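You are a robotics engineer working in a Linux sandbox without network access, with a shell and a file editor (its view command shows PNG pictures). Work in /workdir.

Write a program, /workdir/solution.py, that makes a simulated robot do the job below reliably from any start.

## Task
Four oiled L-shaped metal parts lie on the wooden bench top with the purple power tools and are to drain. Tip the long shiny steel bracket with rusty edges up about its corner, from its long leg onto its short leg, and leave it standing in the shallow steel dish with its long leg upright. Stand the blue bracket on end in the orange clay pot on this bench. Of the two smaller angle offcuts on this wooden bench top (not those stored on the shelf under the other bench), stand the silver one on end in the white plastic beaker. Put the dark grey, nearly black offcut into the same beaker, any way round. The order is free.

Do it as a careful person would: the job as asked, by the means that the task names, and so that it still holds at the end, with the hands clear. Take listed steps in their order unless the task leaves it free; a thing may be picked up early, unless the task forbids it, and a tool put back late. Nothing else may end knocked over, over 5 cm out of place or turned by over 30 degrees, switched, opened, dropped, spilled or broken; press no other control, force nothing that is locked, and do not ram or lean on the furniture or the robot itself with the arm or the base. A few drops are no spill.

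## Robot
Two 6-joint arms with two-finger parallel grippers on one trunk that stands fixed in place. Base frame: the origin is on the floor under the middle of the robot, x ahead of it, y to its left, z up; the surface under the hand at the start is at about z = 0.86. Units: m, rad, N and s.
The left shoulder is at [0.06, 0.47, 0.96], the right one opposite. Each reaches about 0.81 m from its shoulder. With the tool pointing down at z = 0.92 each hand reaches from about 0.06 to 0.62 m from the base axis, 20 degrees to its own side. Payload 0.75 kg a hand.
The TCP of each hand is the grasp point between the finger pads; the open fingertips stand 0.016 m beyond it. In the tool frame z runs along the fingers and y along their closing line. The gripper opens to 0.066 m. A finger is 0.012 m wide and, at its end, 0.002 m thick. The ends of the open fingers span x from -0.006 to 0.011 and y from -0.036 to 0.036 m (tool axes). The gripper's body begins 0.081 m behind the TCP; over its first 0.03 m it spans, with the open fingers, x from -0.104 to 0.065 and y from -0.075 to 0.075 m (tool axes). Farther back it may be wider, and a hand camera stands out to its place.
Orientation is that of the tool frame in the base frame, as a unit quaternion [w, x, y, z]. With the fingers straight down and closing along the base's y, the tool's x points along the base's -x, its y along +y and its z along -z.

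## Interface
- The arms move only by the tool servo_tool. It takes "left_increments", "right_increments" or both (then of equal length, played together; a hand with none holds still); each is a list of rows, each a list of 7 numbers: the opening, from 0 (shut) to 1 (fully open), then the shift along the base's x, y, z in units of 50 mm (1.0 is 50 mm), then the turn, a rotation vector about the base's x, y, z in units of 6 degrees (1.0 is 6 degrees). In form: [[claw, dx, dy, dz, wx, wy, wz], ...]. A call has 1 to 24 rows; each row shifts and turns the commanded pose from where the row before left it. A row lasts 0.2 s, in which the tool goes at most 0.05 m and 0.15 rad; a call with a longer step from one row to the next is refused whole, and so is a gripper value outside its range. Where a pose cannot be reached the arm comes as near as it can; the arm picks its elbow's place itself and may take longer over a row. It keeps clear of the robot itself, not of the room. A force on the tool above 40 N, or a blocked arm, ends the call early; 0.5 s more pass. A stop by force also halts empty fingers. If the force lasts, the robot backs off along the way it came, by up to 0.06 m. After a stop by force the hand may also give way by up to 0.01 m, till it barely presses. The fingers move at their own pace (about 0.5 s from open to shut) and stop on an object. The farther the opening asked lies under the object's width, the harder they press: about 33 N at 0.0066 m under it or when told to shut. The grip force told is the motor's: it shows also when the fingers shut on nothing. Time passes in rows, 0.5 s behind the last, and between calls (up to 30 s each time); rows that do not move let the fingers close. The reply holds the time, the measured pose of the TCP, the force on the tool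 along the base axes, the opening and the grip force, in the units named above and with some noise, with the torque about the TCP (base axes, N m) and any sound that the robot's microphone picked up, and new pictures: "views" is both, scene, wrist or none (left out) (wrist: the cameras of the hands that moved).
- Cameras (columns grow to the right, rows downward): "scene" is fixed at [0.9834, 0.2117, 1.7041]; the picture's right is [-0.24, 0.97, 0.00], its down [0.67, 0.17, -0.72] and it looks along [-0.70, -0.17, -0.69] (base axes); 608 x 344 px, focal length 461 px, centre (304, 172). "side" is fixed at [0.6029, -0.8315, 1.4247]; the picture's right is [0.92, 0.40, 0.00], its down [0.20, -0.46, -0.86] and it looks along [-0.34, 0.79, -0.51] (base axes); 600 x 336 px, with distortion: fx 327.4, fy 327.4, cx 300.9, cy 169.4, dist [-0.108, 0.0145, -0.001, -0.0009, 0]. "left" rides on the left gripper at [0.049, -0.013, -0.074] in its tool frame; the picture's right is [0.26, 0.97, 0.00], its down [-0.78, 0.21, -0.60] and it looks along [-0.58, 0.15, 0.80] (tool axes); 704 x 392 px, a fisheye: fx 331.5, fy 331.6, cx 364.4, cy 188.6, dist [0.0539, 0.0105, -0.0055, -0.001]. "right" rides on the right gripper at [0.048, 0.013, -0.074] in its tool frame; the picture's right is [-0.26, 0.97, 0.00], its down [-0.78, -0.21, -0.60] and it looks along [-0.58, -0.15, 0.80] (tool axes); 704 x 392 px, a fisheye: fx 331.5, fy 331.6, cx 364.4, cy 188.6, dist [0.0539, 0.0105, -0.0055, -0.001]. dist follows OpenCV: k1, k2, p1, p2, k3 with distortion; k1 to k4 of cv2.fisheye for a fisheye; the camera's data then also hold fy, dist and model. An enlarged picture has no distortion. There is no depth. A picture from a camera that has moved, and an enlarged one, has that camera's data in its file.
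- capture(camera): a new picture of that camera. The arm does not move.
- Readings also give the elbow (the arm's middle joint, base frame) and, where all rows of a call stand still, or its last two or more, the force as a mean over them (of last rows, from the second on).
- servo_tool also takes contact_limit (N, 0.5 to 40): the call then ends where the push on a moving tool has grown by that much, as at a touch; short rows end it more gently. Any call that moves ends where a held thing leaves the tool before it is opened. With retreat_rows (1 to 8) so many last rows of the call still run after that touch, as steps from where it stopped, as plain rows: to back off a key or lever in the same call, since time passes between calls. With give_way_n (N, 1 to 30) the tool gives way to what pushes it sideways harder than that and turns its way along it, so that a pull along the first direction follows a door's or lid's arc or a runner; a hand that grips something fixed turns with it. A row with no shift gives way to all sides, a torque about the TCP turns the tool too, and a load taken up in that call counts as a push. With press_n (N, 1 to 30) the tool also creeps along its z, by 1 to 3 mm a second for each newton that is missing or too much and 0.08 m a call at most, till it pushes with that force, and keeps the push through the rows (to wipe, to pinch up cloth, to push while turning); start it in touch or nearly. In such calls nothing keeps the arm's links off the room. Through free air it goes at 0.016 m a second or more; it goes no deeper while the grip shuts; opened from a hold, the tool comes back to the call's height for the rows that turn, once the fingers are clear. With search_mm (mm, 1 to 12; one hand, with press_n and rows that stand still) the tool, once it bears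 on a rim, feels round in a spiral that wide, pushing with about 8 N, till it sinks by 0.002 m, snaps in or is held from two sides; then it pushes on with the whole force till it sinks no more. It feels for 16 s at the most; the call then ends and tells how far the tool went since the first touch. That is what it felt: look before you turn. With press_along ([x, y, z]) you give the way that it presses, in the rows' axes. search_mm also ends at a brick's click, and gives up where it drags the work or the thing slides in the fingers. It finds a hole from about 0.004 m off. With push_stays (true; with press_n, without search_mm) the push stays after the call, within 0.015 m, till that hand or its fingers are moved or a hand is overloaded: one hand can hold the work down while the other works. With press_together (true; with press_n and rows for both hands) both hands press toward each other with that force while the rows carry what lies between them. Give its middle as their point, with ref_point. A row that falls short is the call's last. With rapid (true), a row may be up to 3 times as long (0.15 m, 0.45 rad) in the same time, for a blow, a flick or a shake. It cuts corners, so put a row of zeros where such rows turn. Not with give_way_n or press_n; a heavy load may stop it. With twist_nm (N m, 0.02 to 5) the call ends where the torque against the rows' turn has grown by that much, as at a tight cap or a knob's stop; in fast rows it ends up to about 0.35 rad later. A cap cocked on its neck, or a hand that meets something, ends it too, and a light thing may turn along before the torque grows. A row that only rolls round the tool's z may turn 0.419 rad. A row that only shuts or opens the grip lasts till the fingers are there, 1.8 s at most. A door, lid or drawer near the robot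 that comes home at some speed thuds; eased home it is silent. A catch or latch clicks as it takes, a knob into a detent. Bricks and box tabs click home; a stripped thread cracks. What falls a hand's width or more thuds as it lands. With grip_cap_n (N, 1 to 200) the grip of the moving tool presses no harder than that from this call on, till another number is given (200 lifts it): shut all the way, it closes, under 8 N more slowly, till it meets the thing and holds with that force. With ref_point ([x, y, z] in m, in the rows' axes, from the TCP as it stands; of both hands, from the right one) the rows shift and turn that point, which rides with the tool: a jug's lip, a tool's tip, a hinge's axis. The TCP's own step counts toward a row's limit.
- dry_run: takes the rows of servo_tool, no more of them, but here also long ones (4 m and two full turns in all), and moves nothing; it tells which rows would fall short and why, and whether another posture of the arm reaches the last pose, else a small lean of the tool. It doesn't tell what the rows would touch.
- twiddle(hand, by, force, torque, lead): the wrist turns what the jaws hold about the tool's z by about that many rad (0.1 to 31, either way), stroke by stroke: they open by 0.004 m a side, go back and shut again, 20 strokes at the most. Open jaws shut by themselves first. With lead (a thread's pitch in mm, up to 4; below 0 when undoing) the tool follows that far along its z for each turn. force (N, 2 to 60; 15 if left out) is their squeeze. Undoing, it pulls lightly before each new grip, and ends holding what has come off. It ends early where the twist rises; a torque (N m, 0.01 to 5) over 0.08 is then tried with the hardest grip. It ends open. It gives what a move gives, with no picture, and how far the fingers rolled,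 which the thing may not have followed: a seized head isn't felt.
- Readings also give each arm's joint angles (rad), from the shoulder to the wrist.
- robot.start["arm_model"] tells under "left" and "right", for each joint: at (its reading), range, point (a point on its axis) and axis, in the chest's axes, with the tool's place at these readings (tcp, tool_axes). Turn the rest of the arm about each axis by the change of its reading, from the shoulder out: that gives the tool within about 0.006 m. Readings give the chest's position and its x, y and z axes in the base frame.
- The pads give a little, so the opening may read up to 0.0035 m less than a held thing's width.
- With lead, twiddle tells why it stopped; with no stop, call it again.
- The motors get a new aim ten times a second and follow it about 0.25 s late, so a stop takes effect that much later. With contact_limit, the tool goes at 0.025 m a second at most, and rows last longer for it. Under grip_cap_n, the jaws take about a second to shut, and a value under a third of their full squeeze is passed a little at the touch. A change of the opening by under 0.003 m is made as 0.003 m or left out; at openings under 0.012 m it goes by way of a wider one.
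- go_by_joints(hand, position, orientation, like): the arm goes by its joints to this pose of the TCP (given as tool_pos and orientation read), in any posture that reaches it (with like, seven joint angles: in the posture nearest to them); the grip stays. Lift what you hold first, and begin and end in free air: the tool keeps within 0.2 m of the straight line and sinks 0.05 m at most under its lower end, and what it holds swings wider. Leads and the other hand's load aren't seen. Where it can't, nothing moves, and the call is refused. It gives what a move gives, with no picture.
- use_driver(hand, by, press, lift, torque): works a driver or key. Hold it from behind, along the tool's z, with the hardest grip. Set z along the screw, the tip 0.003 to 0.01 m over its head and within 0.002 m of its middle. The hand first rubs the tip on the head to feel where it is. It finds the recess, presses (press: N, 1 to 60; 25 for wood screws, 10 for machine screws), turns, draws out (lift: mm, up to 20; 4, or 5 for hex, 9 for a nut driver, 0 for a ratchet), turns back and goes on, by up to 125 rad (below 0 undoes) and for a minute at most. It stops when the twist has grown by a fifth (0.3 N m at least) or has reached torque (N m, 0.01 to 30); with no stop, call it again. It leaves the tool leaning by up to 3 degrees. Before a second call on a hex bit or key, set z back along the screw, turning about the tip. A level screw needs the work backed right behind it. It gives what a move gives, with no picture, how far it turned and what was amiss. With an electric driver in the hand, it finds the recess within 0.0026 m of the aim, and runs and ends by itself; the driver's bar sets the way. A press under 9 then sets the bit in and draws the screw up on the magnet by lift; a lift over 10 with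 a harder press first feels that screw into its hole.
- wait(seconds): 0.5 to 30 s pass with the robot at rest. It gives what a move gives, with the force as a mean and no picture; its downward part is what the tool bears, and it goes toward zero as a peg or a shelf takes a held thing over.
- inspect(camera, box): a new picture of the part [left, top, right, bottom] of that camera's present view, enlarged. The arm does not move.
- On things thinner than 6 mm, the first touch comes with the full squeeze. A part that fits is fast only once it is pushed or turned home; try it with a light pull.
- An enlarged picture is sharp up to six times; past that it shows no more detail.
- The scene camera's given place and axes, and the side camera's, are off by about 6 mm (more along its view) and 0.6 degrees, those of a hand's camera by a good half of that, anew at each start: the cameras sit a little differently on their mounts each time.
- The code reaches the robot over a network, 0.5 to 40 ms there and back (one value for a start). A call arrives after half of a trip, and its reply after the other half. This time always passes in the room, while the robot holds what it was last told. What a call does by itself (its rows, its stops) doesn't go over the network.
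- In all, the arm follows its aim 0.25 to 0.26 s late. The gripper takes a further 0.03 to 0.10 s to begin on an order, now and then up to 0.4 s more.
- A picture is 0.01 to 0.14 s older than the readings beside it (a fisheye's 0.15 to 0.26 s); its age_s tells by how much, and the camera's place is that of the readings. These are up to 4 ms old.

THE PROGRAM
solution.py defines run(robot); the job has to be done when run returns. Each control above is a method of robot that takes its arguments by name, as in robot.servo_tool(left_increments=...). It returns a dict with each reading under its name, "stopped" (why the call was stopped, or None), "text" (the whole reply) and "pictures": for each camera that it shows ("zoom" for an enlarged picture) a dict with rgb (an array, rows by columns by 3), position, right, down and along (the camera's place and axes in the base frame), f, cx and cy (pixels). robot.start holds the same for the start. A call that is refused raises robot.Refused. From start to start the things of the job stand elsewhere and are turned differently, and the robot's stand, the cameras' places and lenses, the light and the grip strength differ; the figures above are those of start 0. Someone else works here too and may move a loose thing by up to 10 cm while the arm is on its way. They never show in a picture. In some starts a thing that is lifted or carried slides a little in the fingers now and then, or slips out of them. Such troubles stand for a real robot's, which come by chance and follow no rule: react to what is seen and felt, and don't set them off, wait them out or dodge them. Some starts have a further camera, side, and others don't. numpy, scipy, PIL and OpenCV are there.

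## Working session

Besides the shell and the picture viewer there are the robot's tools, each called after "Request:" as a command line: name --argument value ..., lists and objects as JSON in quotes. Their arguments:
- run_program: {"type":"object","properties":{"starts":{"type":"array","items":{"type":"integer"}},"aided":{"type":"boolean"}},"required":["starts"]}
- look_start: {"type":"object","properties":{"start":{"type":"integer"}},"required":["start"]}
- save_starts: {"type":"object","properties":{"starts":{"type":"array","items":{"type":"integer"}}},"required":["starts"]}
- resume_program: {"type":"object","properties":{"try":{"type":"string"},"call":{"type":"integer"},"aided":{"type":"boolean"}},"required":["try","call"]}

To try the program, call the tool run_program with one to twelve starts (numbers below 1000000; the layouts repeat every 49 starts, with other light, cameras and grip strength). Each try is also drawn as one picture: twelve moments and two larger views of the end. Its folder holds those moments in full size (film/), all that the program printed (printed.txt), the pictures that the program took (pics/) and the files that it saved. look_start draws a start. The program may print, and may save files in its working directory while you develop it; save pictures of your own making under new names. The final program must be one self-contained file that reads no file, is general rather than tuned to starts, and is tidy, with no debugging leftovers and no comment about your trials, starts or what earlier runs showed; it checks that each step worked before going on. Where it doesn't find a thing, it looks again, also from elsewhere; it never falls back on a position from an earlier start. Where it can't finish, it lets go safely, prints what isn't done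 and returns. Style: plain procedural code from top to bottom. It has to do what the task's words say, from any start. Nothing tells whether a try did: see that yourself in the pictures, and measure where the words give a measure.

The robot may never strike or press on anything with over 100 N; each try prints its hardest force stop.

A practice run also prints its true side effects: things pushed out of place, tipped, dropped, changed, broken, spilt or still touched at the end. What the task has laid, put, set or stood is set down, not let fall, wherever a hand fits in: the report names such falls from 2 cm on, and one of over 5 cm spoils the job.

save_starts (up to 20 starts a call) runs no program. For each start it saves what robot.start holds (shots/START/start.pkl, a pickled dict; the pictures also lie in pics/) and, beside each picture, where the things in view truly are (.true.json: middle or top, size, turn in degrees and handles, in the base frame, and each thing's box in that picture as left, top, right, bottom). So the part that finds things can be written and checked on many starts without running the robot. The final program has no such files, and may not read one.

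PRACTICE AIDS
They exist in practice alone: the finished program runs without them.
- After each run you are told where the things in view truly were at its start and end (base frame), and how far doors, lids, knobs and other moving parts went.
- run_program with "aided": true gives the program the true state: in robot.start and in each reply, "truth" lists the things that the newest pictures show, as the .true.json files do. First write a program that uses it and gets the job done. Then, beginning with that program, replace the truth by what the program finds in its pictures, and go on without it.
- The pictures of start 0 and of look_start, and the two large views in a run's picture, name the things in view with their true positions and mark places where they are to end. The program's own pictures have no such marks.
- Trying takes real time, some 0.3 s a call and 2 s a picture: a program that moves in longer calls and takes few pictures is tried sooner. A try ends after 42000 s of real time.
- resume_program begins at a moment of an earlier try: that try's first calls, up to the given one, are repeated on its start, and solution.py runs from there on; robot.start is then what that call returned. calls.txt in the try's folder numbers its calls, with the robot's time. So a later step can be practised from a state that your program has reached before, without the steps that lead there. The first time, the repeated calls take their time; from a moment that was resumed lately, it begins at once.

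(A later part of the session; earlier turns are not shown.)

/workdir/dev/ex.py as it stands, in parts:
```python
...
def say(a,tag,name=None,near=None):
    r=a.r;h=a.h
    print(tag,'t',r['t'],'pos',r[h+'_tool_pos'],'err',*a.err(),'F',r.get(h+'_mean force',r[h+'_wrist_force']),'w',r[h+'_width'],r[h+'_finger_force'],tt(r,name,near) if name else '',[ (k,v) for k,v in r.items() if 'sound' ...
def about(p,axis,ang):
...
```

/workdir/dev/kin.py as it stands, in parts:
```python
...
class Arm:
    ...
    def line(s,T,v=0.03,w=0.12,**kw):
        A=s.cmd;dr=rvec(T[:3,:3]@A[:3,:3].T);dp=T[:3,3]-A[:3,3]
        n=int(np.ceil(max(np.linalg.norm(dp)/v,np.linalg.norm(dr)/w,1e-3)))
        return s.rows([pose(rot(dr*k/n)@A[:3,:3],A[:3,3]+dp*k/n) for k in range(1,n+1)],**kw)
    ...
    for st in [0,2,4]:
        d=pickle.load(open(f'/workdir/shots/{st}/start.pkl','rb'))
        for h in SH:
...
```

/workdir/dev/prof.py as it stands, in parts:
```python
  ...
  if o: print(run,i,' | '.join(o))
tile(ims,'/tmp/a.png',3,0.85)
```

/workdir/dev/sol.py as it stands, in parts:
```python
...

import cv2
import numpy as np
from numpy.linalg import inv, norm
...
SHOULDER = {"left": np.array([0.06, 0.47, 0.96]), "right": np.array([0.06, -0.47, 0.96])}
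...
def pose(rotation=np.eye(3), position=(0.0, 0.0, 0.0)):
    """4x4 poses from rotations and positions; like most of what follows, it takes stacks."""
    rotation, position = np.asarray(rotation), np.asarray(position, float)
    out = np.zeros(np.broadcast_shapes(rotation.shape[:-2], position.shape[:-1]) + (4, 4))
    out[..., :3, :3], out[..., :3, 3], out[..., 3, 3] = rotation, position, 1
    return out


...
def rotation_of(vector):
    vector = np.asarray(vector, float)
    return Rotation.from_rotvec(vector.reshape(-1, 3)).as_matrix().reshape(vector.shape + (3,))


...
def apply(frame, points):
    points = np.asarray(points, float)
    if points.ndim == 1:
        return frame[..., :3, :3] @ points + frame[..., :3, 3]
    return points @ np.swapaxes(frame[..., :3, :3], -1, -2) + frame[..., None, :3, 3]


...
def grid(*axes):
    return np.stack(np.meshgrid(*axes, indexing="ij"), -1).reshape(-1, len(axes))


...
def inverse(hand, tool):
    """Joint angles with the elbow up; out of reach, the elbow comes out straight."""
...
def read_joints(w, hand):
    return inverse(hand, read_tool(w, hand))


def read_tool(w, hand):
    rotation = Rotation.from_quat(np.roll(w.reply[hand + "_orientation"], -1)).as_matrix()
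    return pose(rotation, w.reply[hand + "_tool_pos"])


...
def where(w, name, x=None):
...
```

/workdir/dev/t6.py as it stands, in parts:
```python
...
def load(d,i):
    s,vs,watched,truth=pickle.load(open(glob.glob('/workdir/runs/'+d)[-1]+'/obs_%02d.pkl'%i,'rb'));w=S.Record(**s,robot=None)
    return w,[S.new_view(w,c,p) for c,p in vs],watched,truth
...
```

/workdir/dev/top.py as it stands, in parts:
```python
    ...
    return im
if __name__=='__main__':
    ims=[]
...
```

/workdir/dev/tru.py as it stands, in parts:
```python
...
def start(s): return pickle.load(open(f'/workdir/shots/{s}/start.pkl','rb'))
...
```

```bash
cd /workdir; cat src/6_*.py; cat dev/devrun.py dev/opt.json dev/pr.sh dev/ed.py
```

```text
# ---------------------------------------------------------------- the steps

TIPPING_FORCE = {"steel": 12, "blue": 8, "silver": 10, "dark": 10}


def shifted(before, after, name):
    """How far the farthest point of a thing has gone between two poses."""
    points = PART_POINTS.get(name, np.zeros((1, 3)))
    return norm(apply(before, points) - apply(after, points), axis=1).max()


def holds(w, hand):
    """Whether the opening still is that of the grip."""
    holding = w.arms[hand].holding
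    return abs(w.reply[hand + "_width"] - holding) < max(0.0013, 0.15 * holding)


def check_grip(w, hand):
    if not holds(w, hand):
        raise Setback(TITLE[load_of(w, hand)] + " has slipped out")


def check_load(w, hand, watched=(), point=None, spread=GRIPPED):
    """See how the part sits in the fingers now."""
    check_grip(w, hand)
    loosen(w, load_of(w, hand), spread)
    look(w, hand, [load_of(w, hand), *watched], point)


def pick(w, plan):
    """Bring the hand over the part, look, come down on it and grip it. Gives how it lay."""
    hand, name, planned = plan.hand, plan.name, where(w, plan.name)

    def target():
        look(w, hand, [name])
        frame = where(w, name)
        if shifted(planned, frame, name) > 0.012:
            w.arms[hand].goal = None
            raise Setback(TITLE[name] + " isn't where it was")
        room = obstacles(w, hand, [name])
        if hand_clearance(room, hand, raised(frame @ plan.grip, [0, 0.02]), plan.opening).min() < 0:
            raise Setback("no room for the fingers at " + TITLE[name])
        return frame @ plan.grip

    park(w, other_hand(hand))
    w.arms[hand].opening = plan.opening
    travel(w, hand, above(planned @ plan.grip))
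    tool = raised(target(), 0.028)
    move_straight(w, hand, tool)
    settle(w, hand, tool)
    tool = target()
    on_top = apply(tool, FINGERTIP)[2] < BENCH_Z + 0.006
    move_straight(w, hand, raised(tool, 0.007 * on_top), 0.008)
    settle(w, hand, raised(tool, 0.007 * on_top))
    if on_top:
        touch_down(w, hand, tool, FINGERTIP)
    set_fingers(w, hand, 0.0, 7, grip_cap_n=TIPPING_FORCE[name] if plan.kind == "tip" else 200)
    w.arms[hand].holding = w.reply[hand + "_width"]
    if not plan.width - 0.0022 < w.arms[hand].holding < plan.width + 0.003:
        raise Setback("the fingers missed " + TITLE[name])
    lying = where(w, name)
    frame = inv(where(w, hand)) @ lying
    squaring = np.cross(frame[:3, :3] @ plan.grip[:3, 1], (0, 1, 0))
    frame = twist(np.append(np.zeros(3), squaring), FINGERTIP) @ frame
    frame[1, 3] -= apply(frame @ plan.grip, FINGERTIP)[1]
    set_thing(w, name, frame, [0.002, 0.0007, 0.002, 1.5 * DEG, 2 * DEG, 1.5 * DEG], hand)
    return lying


def tip_up(w, plan, lying):
    """Swing the gripped end up about the far corner, which stays pressed onto the top. The
    light grip lets the part swivel; it is tightened once the part stands."""
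    hand, name = plan.hand, plan.name
    parts, angles, ahead = tipping_arc(name, lying, plan.point, plan.axis, plan.slide, np.linspace(0, 1, 25))
    points = apply(parts, plan.point)
    upward = parts[:, :3, :3] @ foot_frame(name, plan.point)[:3, 2]
    points -= 0.002 * ramp(angles, 20 * DEG, 60 * DEG)[:, None] * upward
    tools = tipping_tools(points, angles, ahead, plan.facing, plan.first, plan.last)
    move_through(w, hand, tools[1:], 0.009)
    check_grip(w, hand)
    set_fingers(w, hand, 0.0, grip_cap_n=200)
    w.arms[hand].holding = w.reply[hand + "_width"]
    set_thing(w, name, inv(tools[-1]) @ parts[-1], GRIPPED, hand)
    move_straight(w, hand, raised(where(w, hand), 0.028), 0.008)


def take_up(w, plan):
    lying = pick(w, plan)
    if plan.kind == "tip":
        tip_up(w, plan, lying)
    else:
        move_straight(w, plan.hand, above(where(w, plan.hand)), 0.01)
    check_load(w, plan.hand)


def let_go(w, hand, width):
    """Loosen the grip by degrees, so that the part settles before the fingers leave it."""
    name = load_of(w, hand)
    for force in (10, 3):
        set_fingers(w, hand, 0.0, grip_cap_n=force)
    set_thing(w, name, where(w, name), STOOD)
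    set_fingers(w, hand, w.reply[hand + "_width"] + 0.005)
    set_fingers(w, hand, release_opening(width), grip_cap_n=200)


def hover_over_cup(w, plan):
    """Carry the held part over its cup. Gives the pose that it is to have in the cup's frame."""
    hand, name, cup = plan.hand, plan.name, GOAL[plan.name]
    for _ in range(4):
        grip = grip_on(w, name)
        costs, stood = placings(w, hand, name, grip[None], plan.width)
        if not np.isfinite(costs[0]):
            raise Setback("no way into " + TITLE[cup])
        hover = raised(where(w, cup) @ stood[0], hover_height(cup))
        travel(w, hand, hover @ grip, plan.kind == "tip")
        check_load(w, hand, [cup, *contents(w, cup)], over_rim(w, cup))
        cost = stand_costs(w, hand, name, stood, grip_on(w, name)[None], plan.width)[0, 0]
        hover = raised(where(w, cup) @ stood[0], hover_height(cup))
        if cost < costs[0] + 2 and shifted(hover, where(w, name), name) < 0.025:
            return stood[0]
    raise Setback("can't line up with " + TITLE[cup])


def over_rim(w, cup):
    return apply(where(w, cup), (0, 0, CUPS[cup].profile[-1][1] + 0.03))


def stand_in_cup(w, plan):
    """Lower the held part into its cup until it stands, and let go."""
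    hand, name, cup = plan.hand, plan.name, GOAL[plan.name]
    stood = hover_over_cup(w, plan)

    def lower_to(height, tolerance):
        grip = grip_on(w, name)
        tool = where(w, cup) @ stood @ grip
        foot = apply(inv(grip), foot_frame(name, grip[:3, 3])[:3, 3])
        move_straight(w, hand, raised(tool, height), 0.01)
        settle(w, hand, raised(tool, height), foot, tolerance)
        check_grip(w, hand)
        return tool, foot

    for _ in range(3):
        lower_to(hover_height(cup) - 0.006, 0.002)
        check_load(w, hand, [cup], over_rim(w, cup))
        miss = shifted(raised(where(w, cup) @ stood, hover_height(cup) - 0.006), where(w, name), name)
        if miss > 0.025:
            raise Setback("can't line up with " + TITLE[cup])
        if miss < 0.006:
            break
    touch_down(w, hand, *lower_to(0.012, 0.0015), 0.022)
    w.unchecked = [other for other in CUPS if other == cup or contents(w, other)]
    let_go(w, hand, plan.width)
    move_straight(w, hand, withdrawn(where(w, hand)), 0.008)
    check_cup(w, hand, cup, name)


def check_cup(w, hand, cup, *names):
    w.unchecked.remove(cup)
    if cup in w.things:
        watched = list(dict.fromkeys([cup, *names, *contents(w, cup)]))
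        go_and_see(w, hand, over_rim(w, cup), watched)


def lay_down(w, plan, spot):
    """Lay the held part on the top."""
    hand, name = plan.hand, plan.name
    if spot is None:
        raise Setback("no place to put " + TITLE[name] + " down")
    travel(w, hand, above(spot @ grip_on(w, name)))
    check_load(w, hand)
    if distance(obstacles(w, hand), apply(spot[None], PART_POINTS[name]))[0] < 0.008:
        raise Setback("the place is taken")
    tool = spot @ grip_on(w, name)
    move_straight(w, hand, raised(tool, 0.01), 0.01)
    settle(w, hand, raised(tool, 0.01), tolerance=0.003)
    touch_down(w, hand, tool, FINGERTIP, 0.015)
    let_go(w, hand, plan.width)
    set_thing(w, name, spot, LYING)
    move_straight(w, hand, above(where(w, hand)))
    look(w, hand, [name])


def set_down_here(w, plan):
    """The last resort: lower the held part onto whatever is under it, and let go."""
    hand, name = plan.hand, plan.name
    height = apply(where(w, name), PART_POINTS[name])[:, 2].min() - BENCH_Z
    with suppress(Setback):
        touch_down(w, hand, raised(where(w, hand), -height), FINGERTIP)
    let_go(w, hand, plan.width)
    lose(w, name)
    move_straight(w, hand, withdrawn(where(w, hand)), 0.008)


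def deliver(w, plan, attempt):
    """Bring the held part where the plan wants it; failing that, put it down again."""
    if plan.kind == "shift" and attempt == 0:
        lay_down(w, plan, plan.spot)
    elif plan.kind != "shift" and attempt < 2 and GOAL[plan.name] in w.things:
        stand_in_cup(w, plan)
    elif attempt < 5:
        lay_down(w, plan, spot_aside(w, plan.hand, plan.name, plan.width))
    else:
        set_down_here(w, plan)


def get_clear(w):
    """After a setback: note what has left the fingers, and lift the hand off what it touches."""
    hand, arm = w.moving, w.arms[w.moving]
    if arm.goal is not None:
        arm.failed.append(arm.goal)
    if load_of(w, hand) and not holds(w, hand):
        lose(w, load_of(w, hand))
    load = load_of(w, hand)
    if load or arm.opening == 0:
        opening = 0.0 if load else release_opening(max(arm.holding, w.reply[hand + "_width"]))
        set_fingers(w, hand, opening, grip_cap_n=200)
    tools = raised(where(w, hand), [0, 0.03])
    gaps = hand_clearance(obstacles(w, hand), hand, tools, w.reply[hand + "_width"])
    if tools[0, 2, 3] < BENCH_Z + 0.24 and gaps[1] > min(gaps[0], 0.01) - 0.002:
        move_straight(w, hand, tools[1], 0.008)


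def parts_to_do(w):
    return [name for name in PARTS if name in w.things and GOAL[name] in w.things and not in_cup(w, name)]


def work(w):
    """Take the next step that the state of things calls for, until there is none left."""
    plan, attempts, surveys = None, 0, 0
    for step in range(60):
        missing = len(w.things) < len(COLOUR)
        try:
            if plan and load_of(w, plan.hand):
                attempts += 1
                deliver(w, plan, attempts - 1)
            elif step > 50:
                return
            elif w.lost:
                seek(w, *w.lost.popitem())
            elif surveys == 0 or (missing and surveys < 3):
                surveys += 1
                survey(w, surveys - 1)
            elif plan := next_plan(w, parts_to_do(w)):
                attempts = 0
                take_up(w, plan)
            elif w.unchecked:
                cup = w.unchecked[0]
                check_cup(w, nearer_hand(middle(w, cup)) if cup in w.things else None, cup)
            elif surveys < 5 and not all(in_cup(w, name) for name in PARTS):
                surveys += 1
                survey(w, surveys - 1)
            else:
                return
        except (Setback, w.robot.Refused) as setback:
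            print(f"Setback: {setback}")
            with suppress(Setback, w.robot.Refused):
                get_clear(w)


def run(robot):
    w = new_world(robot)
    with suppress(Setback, robot.Refused):
        first_look(w)
    if "bench" in w.things:
        work(w)
        for hand in HANDS * 2:
            with suppress(Setback, robot.Refused):
                park(w, hand)
    for name in PARTS:
        state = "Done" if in_cup(w, name) else "Not done"
        print(f"{state}: {TITLE[name]} standing in {TITLE[GOAL[name]]}")
import sys;sys.path.insert(0,'/workdir/dev')
import numpy as np,pickle,time,copy,cv2,traceback,json,os
import sol as S, viz
NM={'gate bracket':'steel','powder coated bracket':'blue','steel parts dish':'dish','clay pot':'pot','plastic beaker':'beaker','angle offcut':'off'}
OPT=json.load(open('/workdir/dev/opt.json'))
class Proxy:
    def __init__(s,r): s._r=r;s.start=r.start;s.Refused=r.Refused;s.n=0;s.t=0;s.truth={};s.log=[];s.note(r.start)
    def note(s,r):
        s.t=r.get('t',s.t)
        if r.get('pictures') and 'truth' in r: s.fresh=[t for t in r['truth'] if t['name'] in NM and t['centre'][2]>0.8];s.acc+=s.fresh
    acc=[]
    def __getattr__(s,k):
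        f=getattr(s._r,k)
        def g(**kw):
            r=f(**kw);s.n+=1;s.note(r);s.log.append((s.n,k,kw,{a:b for a,b in r.items() if a not in('pictures','truth')}))
            if r.get('stopped'): print('   STOPPED call',s.n,r['stopped'])
            extra=[l for l in r.get('text','').split('\n') if l and not l.startswith(('left','right','t:','chest'))]
            if extra and k=='servo_tool': print('   TEXT',s.n,' / '.join(extra)[:300])
            return r
        return g
def errs(w,acc):
    out=[]
    for n in w.things:
        if n=='bench': continue
        F=S.where(w,n);c=S.apply(F,S.middle_of(n)) if n in S.PARTS else S.middle(w,n)
        ts=[t for t in acc if NM[t['name']]==(n if n not in('silver','dark') else 'off')]
        if not ts: continue
        t=min(ts,key=lambda t:np.linalg.norm(np.array(t['centre'])-c));e=(c-t['centre'])*1000
        s='%s(%.0f %.0f %.0f'%(n,*e)
        if n in S.PARTS:
            ax=S.long_axis(n,F)
            if abs(ax[2])<0.5: s+=' y%.0f'%((np.degrees(np.arctan2(ax[1],ax[0]))-t['yaw']+90)%180-90)
            if t['tilt'] or abs(F[2,2])<0.999: s+=' t%.0f/%d'%(np.degrees(np.arccos(np.clip(F[2,2],-1,1))),t['tilt'])
        out.append(s+')')
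    return ' '.join(out)
def snap(w):
    d={k:v for k,v in vars(w).items() if k!='robot'};d['reply']={k:v for k,v in w.reply.items() if k not in('pictures','truth')};return copy.deepcopy(d)
def run(robot):
    R=Proxy(robot);cnt=[0];t0=time.time()
    def wrap(name):
        f=getattr(S,name)
        def g(w,*a,**k):
            d=[x if isinstance(x,str) else ('%s %s %s c%.1f'%(x.kind,x.name,x.hand,x.cost) if hasattr(x,'kind') else None) for x in a]
            print('[%d t%.0f] %s'%(R.n,R.t,name),*[x for x in d if x]);t=time.process_time()
            try: r=f(w,*a,**k)
            except S.Setback as e: print('    !! %s: %s'%(name,e));raise
            if name in('settle','touch_down','travel'):
                h=a[0];T=a[1];P=a[2] if len(a)>2 and isinstance(a[2],np.ndarray) else S.FINGERTIP
                print('      off',np.round((S.apply(S.where(w,h),P)-S.apply(T,P))*1000,1),'lag',np.round(S.lag(w,h,P)*1000,1),'w %.4f'%w.reply[h+'_width'],'F',w.reply[h+'_wrist_force'],'calls->',R.n)
            if name=='next_plan': print('      cpu %.0f'%(time.process_time()-t), {k:(np.round(v,3) if np.ndim(v)==0 and not isinstance(v,str) else v) for k,v in vars(r).items() if np.ndim(v)==0 and k in('first','last','slide','facing','opening','then')} if r else None)
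            return r
        setattr(S,name,g)
    for n in OPT['wrap']:
        if hasattr(S,n): wrap(n)
    obs=S.observe;tv=S.take_views
    def take_views(*a,**k): R.acc=[];return tv(*a,**k)
    def observe(w,views,watched=(),*a,**k):
        i=cnt[0];cnt[0]+=1;t=time.process_time();pre=errs(w,R.acc)
        pickle.dump((snap(w),[(v.camera,v.picture) for v in views],watched,R.acc),open('obs_%02d.pkl'%i,'wb'))
        moved.clear()
        try: obs(w,views,watched,*a,**k)
        finally:
            print('[%d t%.0f] obs %d'%(R.n,R.t,i),list(watched),*(['MOVED',moved] if moved else []),'cpu %.1f'%(time.process_time()-t),' '.join('%.2f/%.2f'%S.support(w,views,n) for n in watched if n in w.things))
            if R.acc: print('      post',errs(w,R.acc))
            for n in watched:
                if n in S.PARTS and n in w.things and abs(S.long_axis(n,S.where(w,n))[2])>.3: print('      up %.0f'%np.degrees(np.arccos(min(1,abs(S.long_axis(n,S.where(w,n))[2])))))
            viz.tile([viz.draw(w,v) for v in views],'obs_%02d.jpg'%i,3)
    moved=[];bp=S.better_pose
    def better_pose(w,views,name,watched):
        r=bp(w,views,name,watched)
        if r is not None: moved.append(name)
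        return r
    S.better_pose=better_pose
    S.observe=observe;S.take_views=take_views
    try:
        if OPT['mode']=='survey': w=S.new_world(R);S.survey(w);print('final',errs(w,R.start.get('truth') and [t for t in R.start['truth'] if t['name'] in NM and t['centre'][2]>0.8] or []));print({k:np.round(w.x[S.SLOT[k]]*(1000 if 'joints' not in k else 57.3),1) for k in S.SPREAD if k not in S.COLOUR})
        else: S.run(R)
    except Exception: print(traceback.format_exc())
    pickle.dump(R.log,open('log.pkl','wb'))
    print('END calls',R.n,'t',R.t,'real %.0f'%(time.time()-t0),'\n'*3000)
{"mode":"full","wrap":["travel","settle","touch_down","next_plan","pick","tip_up","stand_in_cup","lay_down","let_go","get_clear","survey","seek","check_cup","set_down_here"]}
#!/bin/sh
# pr.sh run [from] [to] : compact log
grep -v '^$' /workdir/runs/$1/printed.txt | python3 -c "
import sys,re
out=[];watch=[]
for l in sys.stdin:
    l=l.rstrip()
    if l.startswith('      sup ') or ' park ' in l or l.startswith('   TEXT') and 'stopped' in l or l.startswith('Setback'): continue
    if ' obs ' in l: watch=re.findall(r\"'(\w+)'\",l)
    if l.startswith('      post'):
        it=re.findall(r'(\w+)\(([^)]*)\)',l);l='      '+' '.join('%s(%s)'%(n,v) for n,v in it if n in watch or max(abs(float(x)) for x in v.split()[:3])>7)
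    l=re.sub(r'np\.\w+\(([^)]*)\)',r'\1',l).replace(\"'\",'')
    l=re.sub(r' +',' ',l)
    if l.startswith(' ') and out and '!!' not in l and 'STOP' not in l: out[-1]+=l
    else: out.append(l)
for i,l in enumerate(out):
    if ${2:-0}<=i<${3:-900} and not ('travel' in l and '!!' not in l and ${4:-1}): print(i,l[:250])
"
class F:
    def __init__(s,p): s.p='/workdir/src/'+[f for f in __import__('os').listdir('/workdir/src') if f.startswith(str(p))][0];s.s=open(s.p).read()
    def rep(s,a,b):
        assert s.s.count(a)==1,(s.s.count(a),a);s.s=s.s.replace(a,b);return s
    def between(s,a,b,new):
        i=s.s.index(a);j=s.s.index(b,i) if b else len(s.s);s.s=s.s[:i]+new+s.s[j:];return s
    def __enter__(s): return s
    def __exit__(s,t,*a):
        if t is None: open(s.p,'w').write(s.s)
```

```bash
cd /workdir; sh dev/pr.sh 012_start0 0 200 | cut -c1-210 | grep -n -E "touch_down|settle|!!|stand_in|pick|MOVED" | head -70
```

```text
7:12 [18 t30] pick tip steel right c0.7
9:16 [24 t54] settle right off [0.9 0.3 0.1] lag [ 0.6 -0.4 0.7] w 0.0620 F [1.7, -3.1, 7.5] calls-> 24
11:18 [28 t56] settle right off [-0.2 1.3 -0. ] lag [-0.4 0.9 0. ] w 0.0620 F [2.3, -2.0, 7.4] calls-> 28
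12:19 [28 t56] touch_down right off [-0.3 1.7 2.9] lag [-0.1 0.4 0.9] w 0.0627 F [-1.5, -5.0, 15.4] calls-> 33
15:22 [41 t80] stand_in_cup tip steel right c0.7
17:25 [46 t86] settle right off [ 0.7 1.3 -1.1] lag [ 0.7 1.3 -1.1] w 0.0396 F [12.9, 5.4, -0.9] calls-> 46
19:27 [50 t88] settle right off [ 1. 0.3 -0.3] lag [ 1. 0.3 -0.3] w 0.0396 F [-14.4, -10.3, -9.4] calls-> 52
20:28 [52 t90] touch_down right off [ 0.8 0.4 -1.3] lag [-0.2 0.1 1. ] w 0.0396 F [-2.6, -0.8, 2.9] calls-> 62
25:34 [71 t109] pick stand dark left c2.8
27:38 [78 t131] settle left off [ 0.1 -0.4 -0.1] lag [-0.1 -0.4 0.1] w 0.0205 F [18.2, -23.0, -0.7] calls-> 78
29:40 [82 t134] settle left off [ 0.4 0.6 -1.4] lag [ 0.1 0.4 -1.3] w 0.0205 F [-15.0, 18.3, 0.4] calls-> 83
31:42 [88 t139] stand_in_cup stand dark left c2.8
32:44 [92 t145] obs 13 [dark, beaker] MOVED [beaker] cpu 1.6 0.35/0.80 1.20/0.58 beaker(8 1 0) dark(6 -1 3 t84/85) up 6
34:47 [97 t151] settle left off [ 0.5 0.1 -0.2] lag [ 0.3 0.2 -0.2] w 0.0026 F [-4.4, 12.8, -7.7] calls-> 98
36:49 [102 t157] settle left off [-0. -0.1 -1.1] lag [ 0. -0.1 -1.1] w 0.0026 F [-5.0, 14.3, -3.4] calls-> 103
37:50 [103 t158] touch_down left off [ 2.2 0.1 -1. ] lag [2.2 0.2 1. ] w 0.0026 F [-2.3, 7.1, 0.4] calls-> 113
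42:56 [123 t179] pick stand silver right c3.1
44:60 [131 t198] settle right off [-1. -0.1 -1. ] lag [-0.8 -0.3 -1.6] w 0.0300 F [-9.6, -8.9, -0.6] calls-> 132
46:62 [136 t201] settle right off [-0.5 -0. 0. ] lag [-0.6 0.1 -0. ] w 0.0300 F [2.6, 1.5, 6.4] calls-> 137
48:64 [142 t207] stand_in_cup stand silver right c3.1
50:67 [149 t222] settle right off [-0.9 1.3 0.7] lag [-0.7 1.2 0.8] w 0.0020 F [17.1, 25.8, 13.8] calls-> 150
52:69 [154 t228] settle right off [ 0.1 -0.6 -1.6] lag [ 0.3 -0.6 -1.5] w 0.0020 F [8.4, 11.5, -4.0] calls-> 160
53:70 [160 t234] touch_down right off [-0.1 -0.2 10.1] lag [-0.3 0.4 0.4] w 0.0020 F [1.3, 0.5, -1.4] calls-> 163
56:74 [174 t255] obs 22 [beaker, silver, dark] MOVED [silver] cpu 2.9 1.87/0.74 0.55/0.45 0.45/0.62 beaker(6 -2 1) dark(7 -1 1 t90/90) silver(7 0 16 t91/90) up 12 up 0
58:76 [174 t255] pick shift blue right c6.7
60:79 [179 t278] settle right off [-0. -0. -1.4] lag [ 0. 0. -1.3] w 0.0320 F [14.2, 13.6, 0.2] calls-> 179
62:81 [183 t280] settle right off [ 0. 1.4 -0.4] lag [ 0.1 1.4 -0.2] w 0.0320 F [-13.3, -13.7, -1.5] calls-> 185
66:86 [195 t292] settle right off [ 1.4 -1.3 -0.9] lag [ 1.4 -1.3 -0.4] w 0.0046 F [-8.3, -9.5, -2.2] calls-> 197
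67:87 [197 t294] touch_down right off [4.2 0.4 0.3] lag [2.8 1.7 1.1] w 0.0046 F [-2.5, -3.4, 0.4] calls-> 206
71:91 [214 t310] pick shift blue right c3.1
73:94 [220 t336] settle right off [0.9 0.4 0.3] lag [0.7 0.3 0.2] w 0.0320 F [12.4, 14.3, 0.4] calls-> 220
75:96 [224 t339] settle right off [-0.3 -0.4 1.2] lag [-0.5 -0.5 1.1] w 0.0320 F [3.7, 1.8, 6.1] calls-> 224
79:101 [234 t351] settle right off [-0.8 0.4 0.3] lag [-0.7 0.3 0.5] w 0.0046 F [4.6, 9.3, 1.2] calls-> 234
80:102 [234 t351] touch_down right off [-0.4 0.6 0.9] lag [0.5 0.3 1. ] w 0.0046 F [0.2, 1.2, 5.0] calls-> 242
84:106 [250 t366] pick tip blue left c2.3
86:110 [258 t386] settle left off [0.7 0.5 0.5] lag [0.9 0.6 1.5] w 0.0614 F [-8.9, 25.3, -2.5] calls-> 264
88:112 [268 t394] settle left off [0.3 0.1 0.2] lag [ 0.2 0.2 -0.3] w 0.0614 F [-1.8, 4.1, 3.8] calls-> 269
89:113 [269 t394] touch_down left off [ 1.6 1.1 -0.5] lag [1.3 1.1 1.1] w 0.0611 F [-0.2, -4.4, 6.5] calls-> 276
92:116  !! tip_up: stopped in row 9 (left hand): the held thing left the tool; the commanded pose is now the measured one
97:123 [288 t431] pick tip blue left c2.3
99:127 [297 t456] settle left off [ 0.8 1.5 -0.2] lag [0.9 1.8 0.2] w 0.0617 F [11.4, -30.7, 0.1] calls-> 297
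101:129 [301 t458] settle left off [-0.6 -0. -1.3] lag [-0.3 0.2 -1.2] w 0.0617 F [-10.4, 25.7, -0.5] calls-> 302
102:130 [302 t459] touch_down left off [-1.1 0.2 -0.4] lag [-0.5 0.2 1. ] w 0.0614 F [4.6, -16.2, 9.1] calls-> 309
105:133 [316 t477] stand_in_cup tip blue left c2.3
106:135  !! travel: the arm didnt follow
107:136  !! stand_in_cup: the arm didnt follow
109:138  !! get_clear: out of the arms reach
110:139 [319 t491] stand_in_cup tip blue left c2.3
113:144 [329 t503] settle left off [ 0.8 -0.8 0.9] lag [ 1.1 -0.9 1.1] w 0.0393 F [1.5, -0.8, -10.0] calls-> 332
115:146 [336 t510] settle left off [-0.1 0. -0.6] lag [ 0.4 0.3 -0.5] w 0.0393 F [-3.8, 0.9, -9.6] calls-> 341
116:147 [341 t515] touch_down left off [-1.3 -2.2 3.6] lag [-1.2 -2.2 1. ] w 0.0393 F [-8.7, 4.0, -1.4] calls-> 348
```

```bash
cd /workdir; cat > dev/q9.py <<'E'
import sys,pickle,numpy as np
sys.path.insert(0,'/workdir/dev')
import sol as S
from types import SimpleNamespace as R
run,a,b=sys.argv[1],int(sys.argv[2]),int(sys.argv[3])
L=pickle.load(open(f'/workdir/runs/{run}/log.pkl','rb'))
np.set_printoptions(linewidth=200,suppress=True,precision=2)
for n,k,kw,r in L:
    if a<=n<=b and k=='servo_tool':
        h='left' if 'left_increments' in kw else 'right'
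        rows=np.array(kw[h+'_increments']);w=R(reply=r)
        print(n,'t%.1f'%r['t'],h[0],len(rows),'cmd',rows[:,1:4].sum(0)*50,'pos',np.array(r[h+'_tool_pos'])*1000,'q',np.degrees(S.read_joints(w,h)),'F',r[h+'_wrist_force'],r['stopped'] or '')
E
python dev/q9.py 012_start0 150 170; python dev/q9.py 012_start0 103 114;  python dev/q9.py 012_start0 316 321
```

```text
150 t223.3 r 2 cmd [-2.61 -0.96  4.82] pos [ 328.6   82.5 1161.2] q [ 58.69  26.22  46.41  19.06  61.99 155.05] F [17.1, 25.8, 13.8] 
154 t228.1 r 17 cmd [   2.05    4.91 -164.16] pos [ 325.3   79.  1021. ] q [ 58.66  23.28  78.49  30.86  35.09 138.62] F [2.2, 1.9, 5.7] 
155 t229.3 r 3 cmd [5.28 6.33 1.74] pos [ 328.4   83.3 1017.5] q [ 58.69  24.73  76.45  29.57  36.19 139.48] F [-11.5, -17.9, -5.0] 
156 t230.2 r 2 cmd [1.8  1.6  3.25] pos [ 330.9   84.4 1020.1] q [ 58.67  24.82  75.99  29.02  35.9  140.5 ] F [-10.5, -16.9, -3.7] 
157 t231.2 r 2 cmd [-2.08 -0.79 -3.49] pos [ 330.7   85.  1019.5] q [ 58.76  24.91  75.96  28.88  35.77 140.8 ] F [-6.3, -10.2, -0.9] 
158 t232.1 r 2 cmd [-3.1  -1.85  7.39] pos [ 328.6   85.7 1019.6] q [ 58.76  24.93  75.97  29.89  36.03 140.18] F [5.0, 7.6, 1.6] 
159 t233.1 r 2 cmd [ 0.04 -2.33 10.69] pos [ 328.2   84.4 1017. ] q [ 58.72  24.96  76.16  29.68  36.32 139.5 ] F [9.4, 15.1, -2.4] 
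160 t234.0 r 2 cmd [1.65 0.43 3.56] pos [ 329.4   84.3 1017.8] q [ 58.76  24.84  76.33  29.28  35.79 140.16] F [8.4, 11.5, -4.0] 
161 t234.9 r 2 cmd [-0.04  0.98 -9.02] pos [ 329.6   84.9 1018.3] q [ 58.73  24.83  76.42  29.79  35.46 139.72] F [4.6, 6.9, -1.2] 
162 t235.9 r 2 cmd [ 0.34  0.56 -9.57] pos [ 329.4   84.9 1018.1] q [ 58.75  24.82  76.48  29.8   35.41 139.71] F [4.8, 7.5, 2.9] 
163 t236.8 r 2 cmd [0.04 0.01 3.34] pos [ 329.1   84.4 1017.5] q [ 58.78  24.79  76.53  29.55  35.54 139.91] F [1.3, 0.5, -1.4] 
164 t238.0 r 3 cmd [0. 0. 0.] pos [ 328.7   84.6 1017.7] q [ 58.74  24.82  76.48  29.93  35.68 139.69] F [0.4, 2.5, -0.9] 
165 t239.1 r 3 cmd [0. 0. 0.] pos [ 328.8   84.9 1018. ] q [ 58.76  24.78  76.59  30.03  35.39 139.48] F [6.8, 9.9, 2.8] 
166 t240.9 r 3 cmd [0. 0. 0.] pos [ 328.    85.4 1018.4] q [ 58.79  24.76  76.62  30.46  35.36 139.14] F [1.3, 3.7, 1.7] 
167 t242.0 r 3 cmd [0. 0. 0.] pos [ 329.3   84.6 1017.8] q [ 58.7   24.81  76.52  29.98  35.51 139.66] F [-0.1, -2.3, -0.3] 
168 t244.2 r 8 cmd [ -2.07 -26.7   57.84] pos [ 328.2   61.8 1062.3] q [ 57.44  19.34  76.45  27.38  40.89 142.49] F [2.9, 5.7, -5.4] 
169 t249.5 r 24 cmd [-46.06 -40.2   65.41] pos [ 281.7   17.3 1150.4] q [62.19 21.04 48.08  9.06 83.54 53.06] F [-10.3, -21.5, -16.0] 
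170 t252.5 r 12 cmd [ -7.7  -38.09  -1.62] pos [ 273.2  -20.4 1149.8] q [64.71 22.53 42.35 -0.19 98.84  3.54] F [-10.1, -21.6, -17.8] 
103 t157.6 l 2 cmd [ 4.94 -6.3   2.52] pos [ 344.7  113.9 1015.3] q [ 71.82  12.99  97.49 -56.9   72.27 -78.94] F [-5.0, 14.3, -3.4] 
104 t158.5 l 2 cmd [-0.44  2.05 -4.48] pos [ 344.9  114.2 1014.7] q [ 71.78  12.96  97.66 -56.96  72.11 -78.93] F [-1.0, -2.1, 3.6] 
105 t159.4 l 2 cmd [-0.    0.29 -2.21] pos [ 344.8  114.7 1012.8] q [ 71.78  13.06  97.9  -57.04  72.03 -78.68] F [-2.0, -0.3, 4.0] 
106 t160.4 l 2 cmd [-0.    0.07 -1.98] pos [ 345.1  114.5 1010.9] q [ 71.73  13.26  97.94 -56.99  71.89 -78.44] F [-1.3, -1.3, 4.4] 
107 t161.3 l 2 cmd [-0.    0.07 -1.98] pos [ 345.3  114.2 1008.2] q [ 71.71  13.51  98.14 -57.12  71.64 -78.06] F [-1.8, -1.0, 4.2] 
108 t162.3 l 2 cmd [ 0.    0.06 -1.98] pos [ 345.1  115.  1006.2] q [ 71.69  13.44  98.64 -57.26  71.29 -77.63] F [-1.2, -2.4, 3.7] 
109 t163.2 l 2 cmd [ 0.    0.06 -1.98] pos [ 345.1  115.  1004.4] q [ 71.71  13.67  98.69 -57.3   71.3  -77.34] F [-1.3, -1.9, 4.1] 
110 t164.2 l 2 cmd [-0.    0.07 -1.98] pos [ 345.5  115.  1003.4] q [ 71.68  13.77  98.81 -57.47  71.17 -77.12] F [-0.4, -2.8, 5.5] 
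111 t165.1 l 2 cmd [-0.    0.07 -1.98] pos [ 345.9  114.6 1003.4] q [ 71.68  13.78  98.87 -57.69  71.01 -77.03] F [-2.7, 2.7, 6.3] 
112 t166.0 l 2 cmd [-0.    0.07 -1.98] pos [ 346.2  114.5 1003.4] q [ 71.69  13.77  99.   -57.95  70.89 -76.78] F [-1.5, -1.3, 8.4] 
113 t167.0 l 2 cmd [ 0.03 -0.17  5.09] pos [ 346.3  114.4 1003.4] q [ 71.68  13.73  99.06 -58.    70.77 -76.96] F [-2.3, 7.1, 0.4] 
114 t168.1 l 3 cmd [0. 0. 0.] pos [ 346.3  114.4 1003.4] q [ 71.68  13.79  98.98 -57.97  70.89 -77.03] F [-1.2, 4.6, 2.2] 
317 t489.6 l 24 cmd [119.55  90.32  58.19] pos [ 386.9   29.6 1055.6] q [ 51.42  49.79  11.23   5.98 113.67  11.65] F [-0.9, -0.1, 2.4] 
318 t490.3 l 24 cmd [99.03 76.62 54.16] pos [ 387.3   29.9 1055.3] q [ 51.37  49.81  11.23   5.98 113.65  11.6 ] F [-0.6, 0.2, 2.1] 
319 t491.4 l 3 cmd [0. 0. 0.] pos [ 387.2   30.  1055. ] q [ 51.37  48.31  14.31   5.91 112.09  11.42] F [-1.1, 0.4, 1.2] 
320 t496.8 l 24 cmd [99.32 74.86 28.69] pos [ 490.9  102.8 1060.9] q [22.57 31.65 64.05 62.67 78.06 87.66] F [22.7, -8.5, -0.4] 
321 t497.9 l 2 cmd [ 6.32  4.01 -4.18] pos [ 497.   106.7 1055.8] q [21.81 31.37 66.28 64.39 76.11 88.75] F [22.5, -9.2, -1.3] 
```

```bash
cd /workdir; cat > dev/q10.py <<'E'
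import sys,pickle,numpy as np
sys.path.insert(0,'/workdir/dev')
import sol as S
from types import SimpleNamespace as R
import matplotlib; matplotlib.use('Agg'); import matplotlib.pyplot as plt
np.set_printoptions(linewidth=200,suppress=True,precision=2)
def track(run,st):
    L=pickle.load(open(f'/workdir/runs/{run}/log.pkl','rb'))
    s0=pickle.load(open(f'/workdir/shots/{st}/start.pkl','rb'))
    cmd={h:S.read_tool(R(reply=s0),h) for h in S.HANDS};prev=dict(cmd);out=[]
    for n,k,kw,r in L:
        if k!='servo_tool': continue
        h='left' if 'left_increments' in kw else 'right'
        rows=np.array(kw[h+'_increments']);w=R(reply=r);c=cmd[h];c0=S.inverse(h,c);last=c0
        for i,row in enumerate(rows):
            if np.abs(row[1:]).max()>0: last=S.inverse(h,c)
            c=S.pose(S.rotation_of(row[4:]*6*S.DEG)@c[:3,:3],c[:3,3]+row[1:4]*.05)
        short='reach' in r['text'] or 'short' in r['text']
        if r['stopped'] or short: c=S.read_tool(w,h)
        cmd[h]=c;q=S.read_joints(w,h);qc=S.inverse(h,c)
        out.append((n,h=='left',short or bool(r['stopped']),r[h+'_finger_force'],np.linalg.norm(S.apply(c,(0,0,-S.WRIST))[:2]-S.SHOULDER[h][:2]),*np.degrees(qc-q),*np.degrees(qc-last),*q))
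    return np.array(out)
if __name__=='__main__':
    fig,ax=plt.subplots(6,2,figsize=(17,11))
    for c,(run,st) in enumerate((('012_start0',0),('012_start6',6))):
        D=track(run,st)
        for j in range(6):
            for hh,m in((0,'o'),(1,'x')):
                d=D[D[:,1]==hh]
                ax[j,c].scatter(d[:,0],d[:,5+j],c=np.where(d[:,11+j]>.02,'r',np.where(d[:,11+j]<-.02,'b','k')),marker=m,s=10)
            ax[j,c].set_ylim(-3,3);ax[j,c].grid()
        ax[1,c].plot(D[:,0],D[:,4]*5,'g-',lw=.5);ax[2,c].plot(D[:,0],D[:,19],'g-',lw=.5)
    plt.tight_layout();plt.savefig('/tmp/a.png',dpi=80)
E
python dev/q10.py 2>&1 | tail -3; python - <<'E'
import pickle
L=pickle.load(open('/workdir/runs/012_start0/log.pkl','rb'))
for n,k,kw,r in L:
    if n in(317,318): print(r['text'][:700]);print(list(r))
E
```

```text
    import matplotlib; matplotlib.use('Agg'); import matplotlib.pyplot as plt
    ^^^^^^^^^^^^^^^^^
ModuleNotFoundError: No module named 'matplotlib'
t: 489.6
left_tool_pos: [0.3869, 0.0296, 1.0556]
left_orientation: [0.015, 0.361, 0.93, -0.064]
left_wrist_force: [-0.9, -0.1, 2.4]
left_torque: [0.38, 0.16, -0.05]
left_width: 0.0393
left_finger_force: 31.8
left_joint angles: [0.897, 0.859, 0.0, 0.218, 0.103, 1.972, 0.201]
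left_elbow: [0.226, 0.2619, 1.1111]
right_tool_pos: [0.2837, -0.5386, 1.1917]
right_orientation: [0.119, -0.002, 0.993, -0.006]
right_wrist_force: [1.9, -0.7, 0.4]
right_torque: [0.05, 0.06, 0.04]
right_width: 0.066
right_finger_force: 0.0
right_joint angles: [-0.361, -0.464, 0.0, 1.585, 0.077, 1.794, -0.34]
right_elbow: [-0.016, -0.4409, 1.2551]
left joints allow a turn about the tool's z of: [0.0, 0.0]
chest position: [
['stopped', 'text', 't', 'left_tool_pos', 'left_orientation', 'left_wrist_force', 'left_torque', 'left_width', 'left_finger_force', 'left_joint angles', 'left_elbow', 'right_tool_pos', 'right_orientation', 'right_wrist_force', 'right_torque', 'right_width', 'right_finger_force', 'right_joint angles', 'right_elbow', "left joints allow a turn about the tool's z of", 'chest position', 'chest axes']
t: 490.3
left_tool_pos: [0.3873, 0.0299, 1.0553]
left_orientation: [0.015, 0.361, 0.93, -0.064]
left_wrist_force: [-0.6, 0.2, 2.1]
left_torque: [0.27, 0.08, -0.02]
left_width: 0.0393
left_finger_force: 32.0
left_joint angles: [0.897, 0.859, 0.0, 0.218, 0.103, 1.972, 0.201]
left_elbow: [0.226, 0.2619, 1.1111]
left hand out of reach, approached as far as the arm can: row 1 (row 1: the arm is stretched; short by 0.01 m and 0.07 rad)
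right_tool_pos: [0.2837, -0.5386, 1.1917]
right_orientation: [0.119, -0.002, 0.993, -0.006]
right_wrist_force: [0.7, -0.2, 1.9]
right_torque: [0.01, 0.07, 0.0]
right_width: 0.066
right_finger_force: 0.0
right_joint angles: [-0.361, -0.466, 0.0, 1.585, 0.077, 1.794, 
['stopped', 'text', 't', 'left_tool_pos', 'left_orientation', 'left_wrist_force', 'left_torque', 'left_width', 'left_finger_force', 'left_joint angles', 'left_elbow', 'left hand out of reach, approached as far as the arm can', 'right_tool_pos', 'right_orientation', 'right_wrist_force', 'right_torque', 'right_width', 'right_finger_force', 'right_joint angles', 'right_elbow', "left joints allow a turn about the tool's z of", 'chest position', 'chest axes']
```

```bash
cd /workdir; python - <<'E'
import re
s=open('dev/q10.py').read()
s=s.replace("import matplotlib; matplotlib.use('Agg'); import matplotlib.pyplot as plt\n","import cv2\n")
s=s[:s.index("if __name__")]+'''if __name__=='__main__':
    img=np.full((6*150,1500,3),255,np.uint8)
    for c,(run,st) in enumerate((('012_start0',0),('012_start6',6))):
        D=track(run,st)
        for j in range(6):
            y0=75+150*j
            for v in(-2,-1,0,1,2): cv2.line(img,(c*750,int(y0-v*28)),(c*750+740,int(y0-v*28)),(150,150,150) if v==0 else (225,225,225))
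            for d in D:
                col=(0,0,255) if d[11+j]>.02 else (255,0,0) if d[11+j]<-.02 else (0,0,0)
                cv2.circle(img,(int(c*750+d[0]*1.9),int(y0-np.clip(d[5+j],-2.6,2.6)*28)),2,col,-1 if d[1] else 1)
                if j==1: cv2.circle(img,(int(c*750+d[0]*1.9),int(y0-d[4]*4*28)),1,(0,180,0),-1)
    cv2.imwrite('/tmp/a.png',img)
'''
open('dev/q10.py','w').write(s)
E
python dev/q10.py; python - <<'E'
import pickle
L=pickle.load(open('/workdir/runs/012_start0/log.pkl','rb'))
for n,k,kw,r in L:
    if n in(317,): print(r['text'][700:]);print({k:v for k,v in r.items() if 'reach' in k})
E
```

```text
0.0001, 0.0001, 0.9599]
chest axes: [[1.0, 0.0, 0.0], [0.0, 1.0, 0.0], [0.0, 0.0, 1.0]]
{}
```

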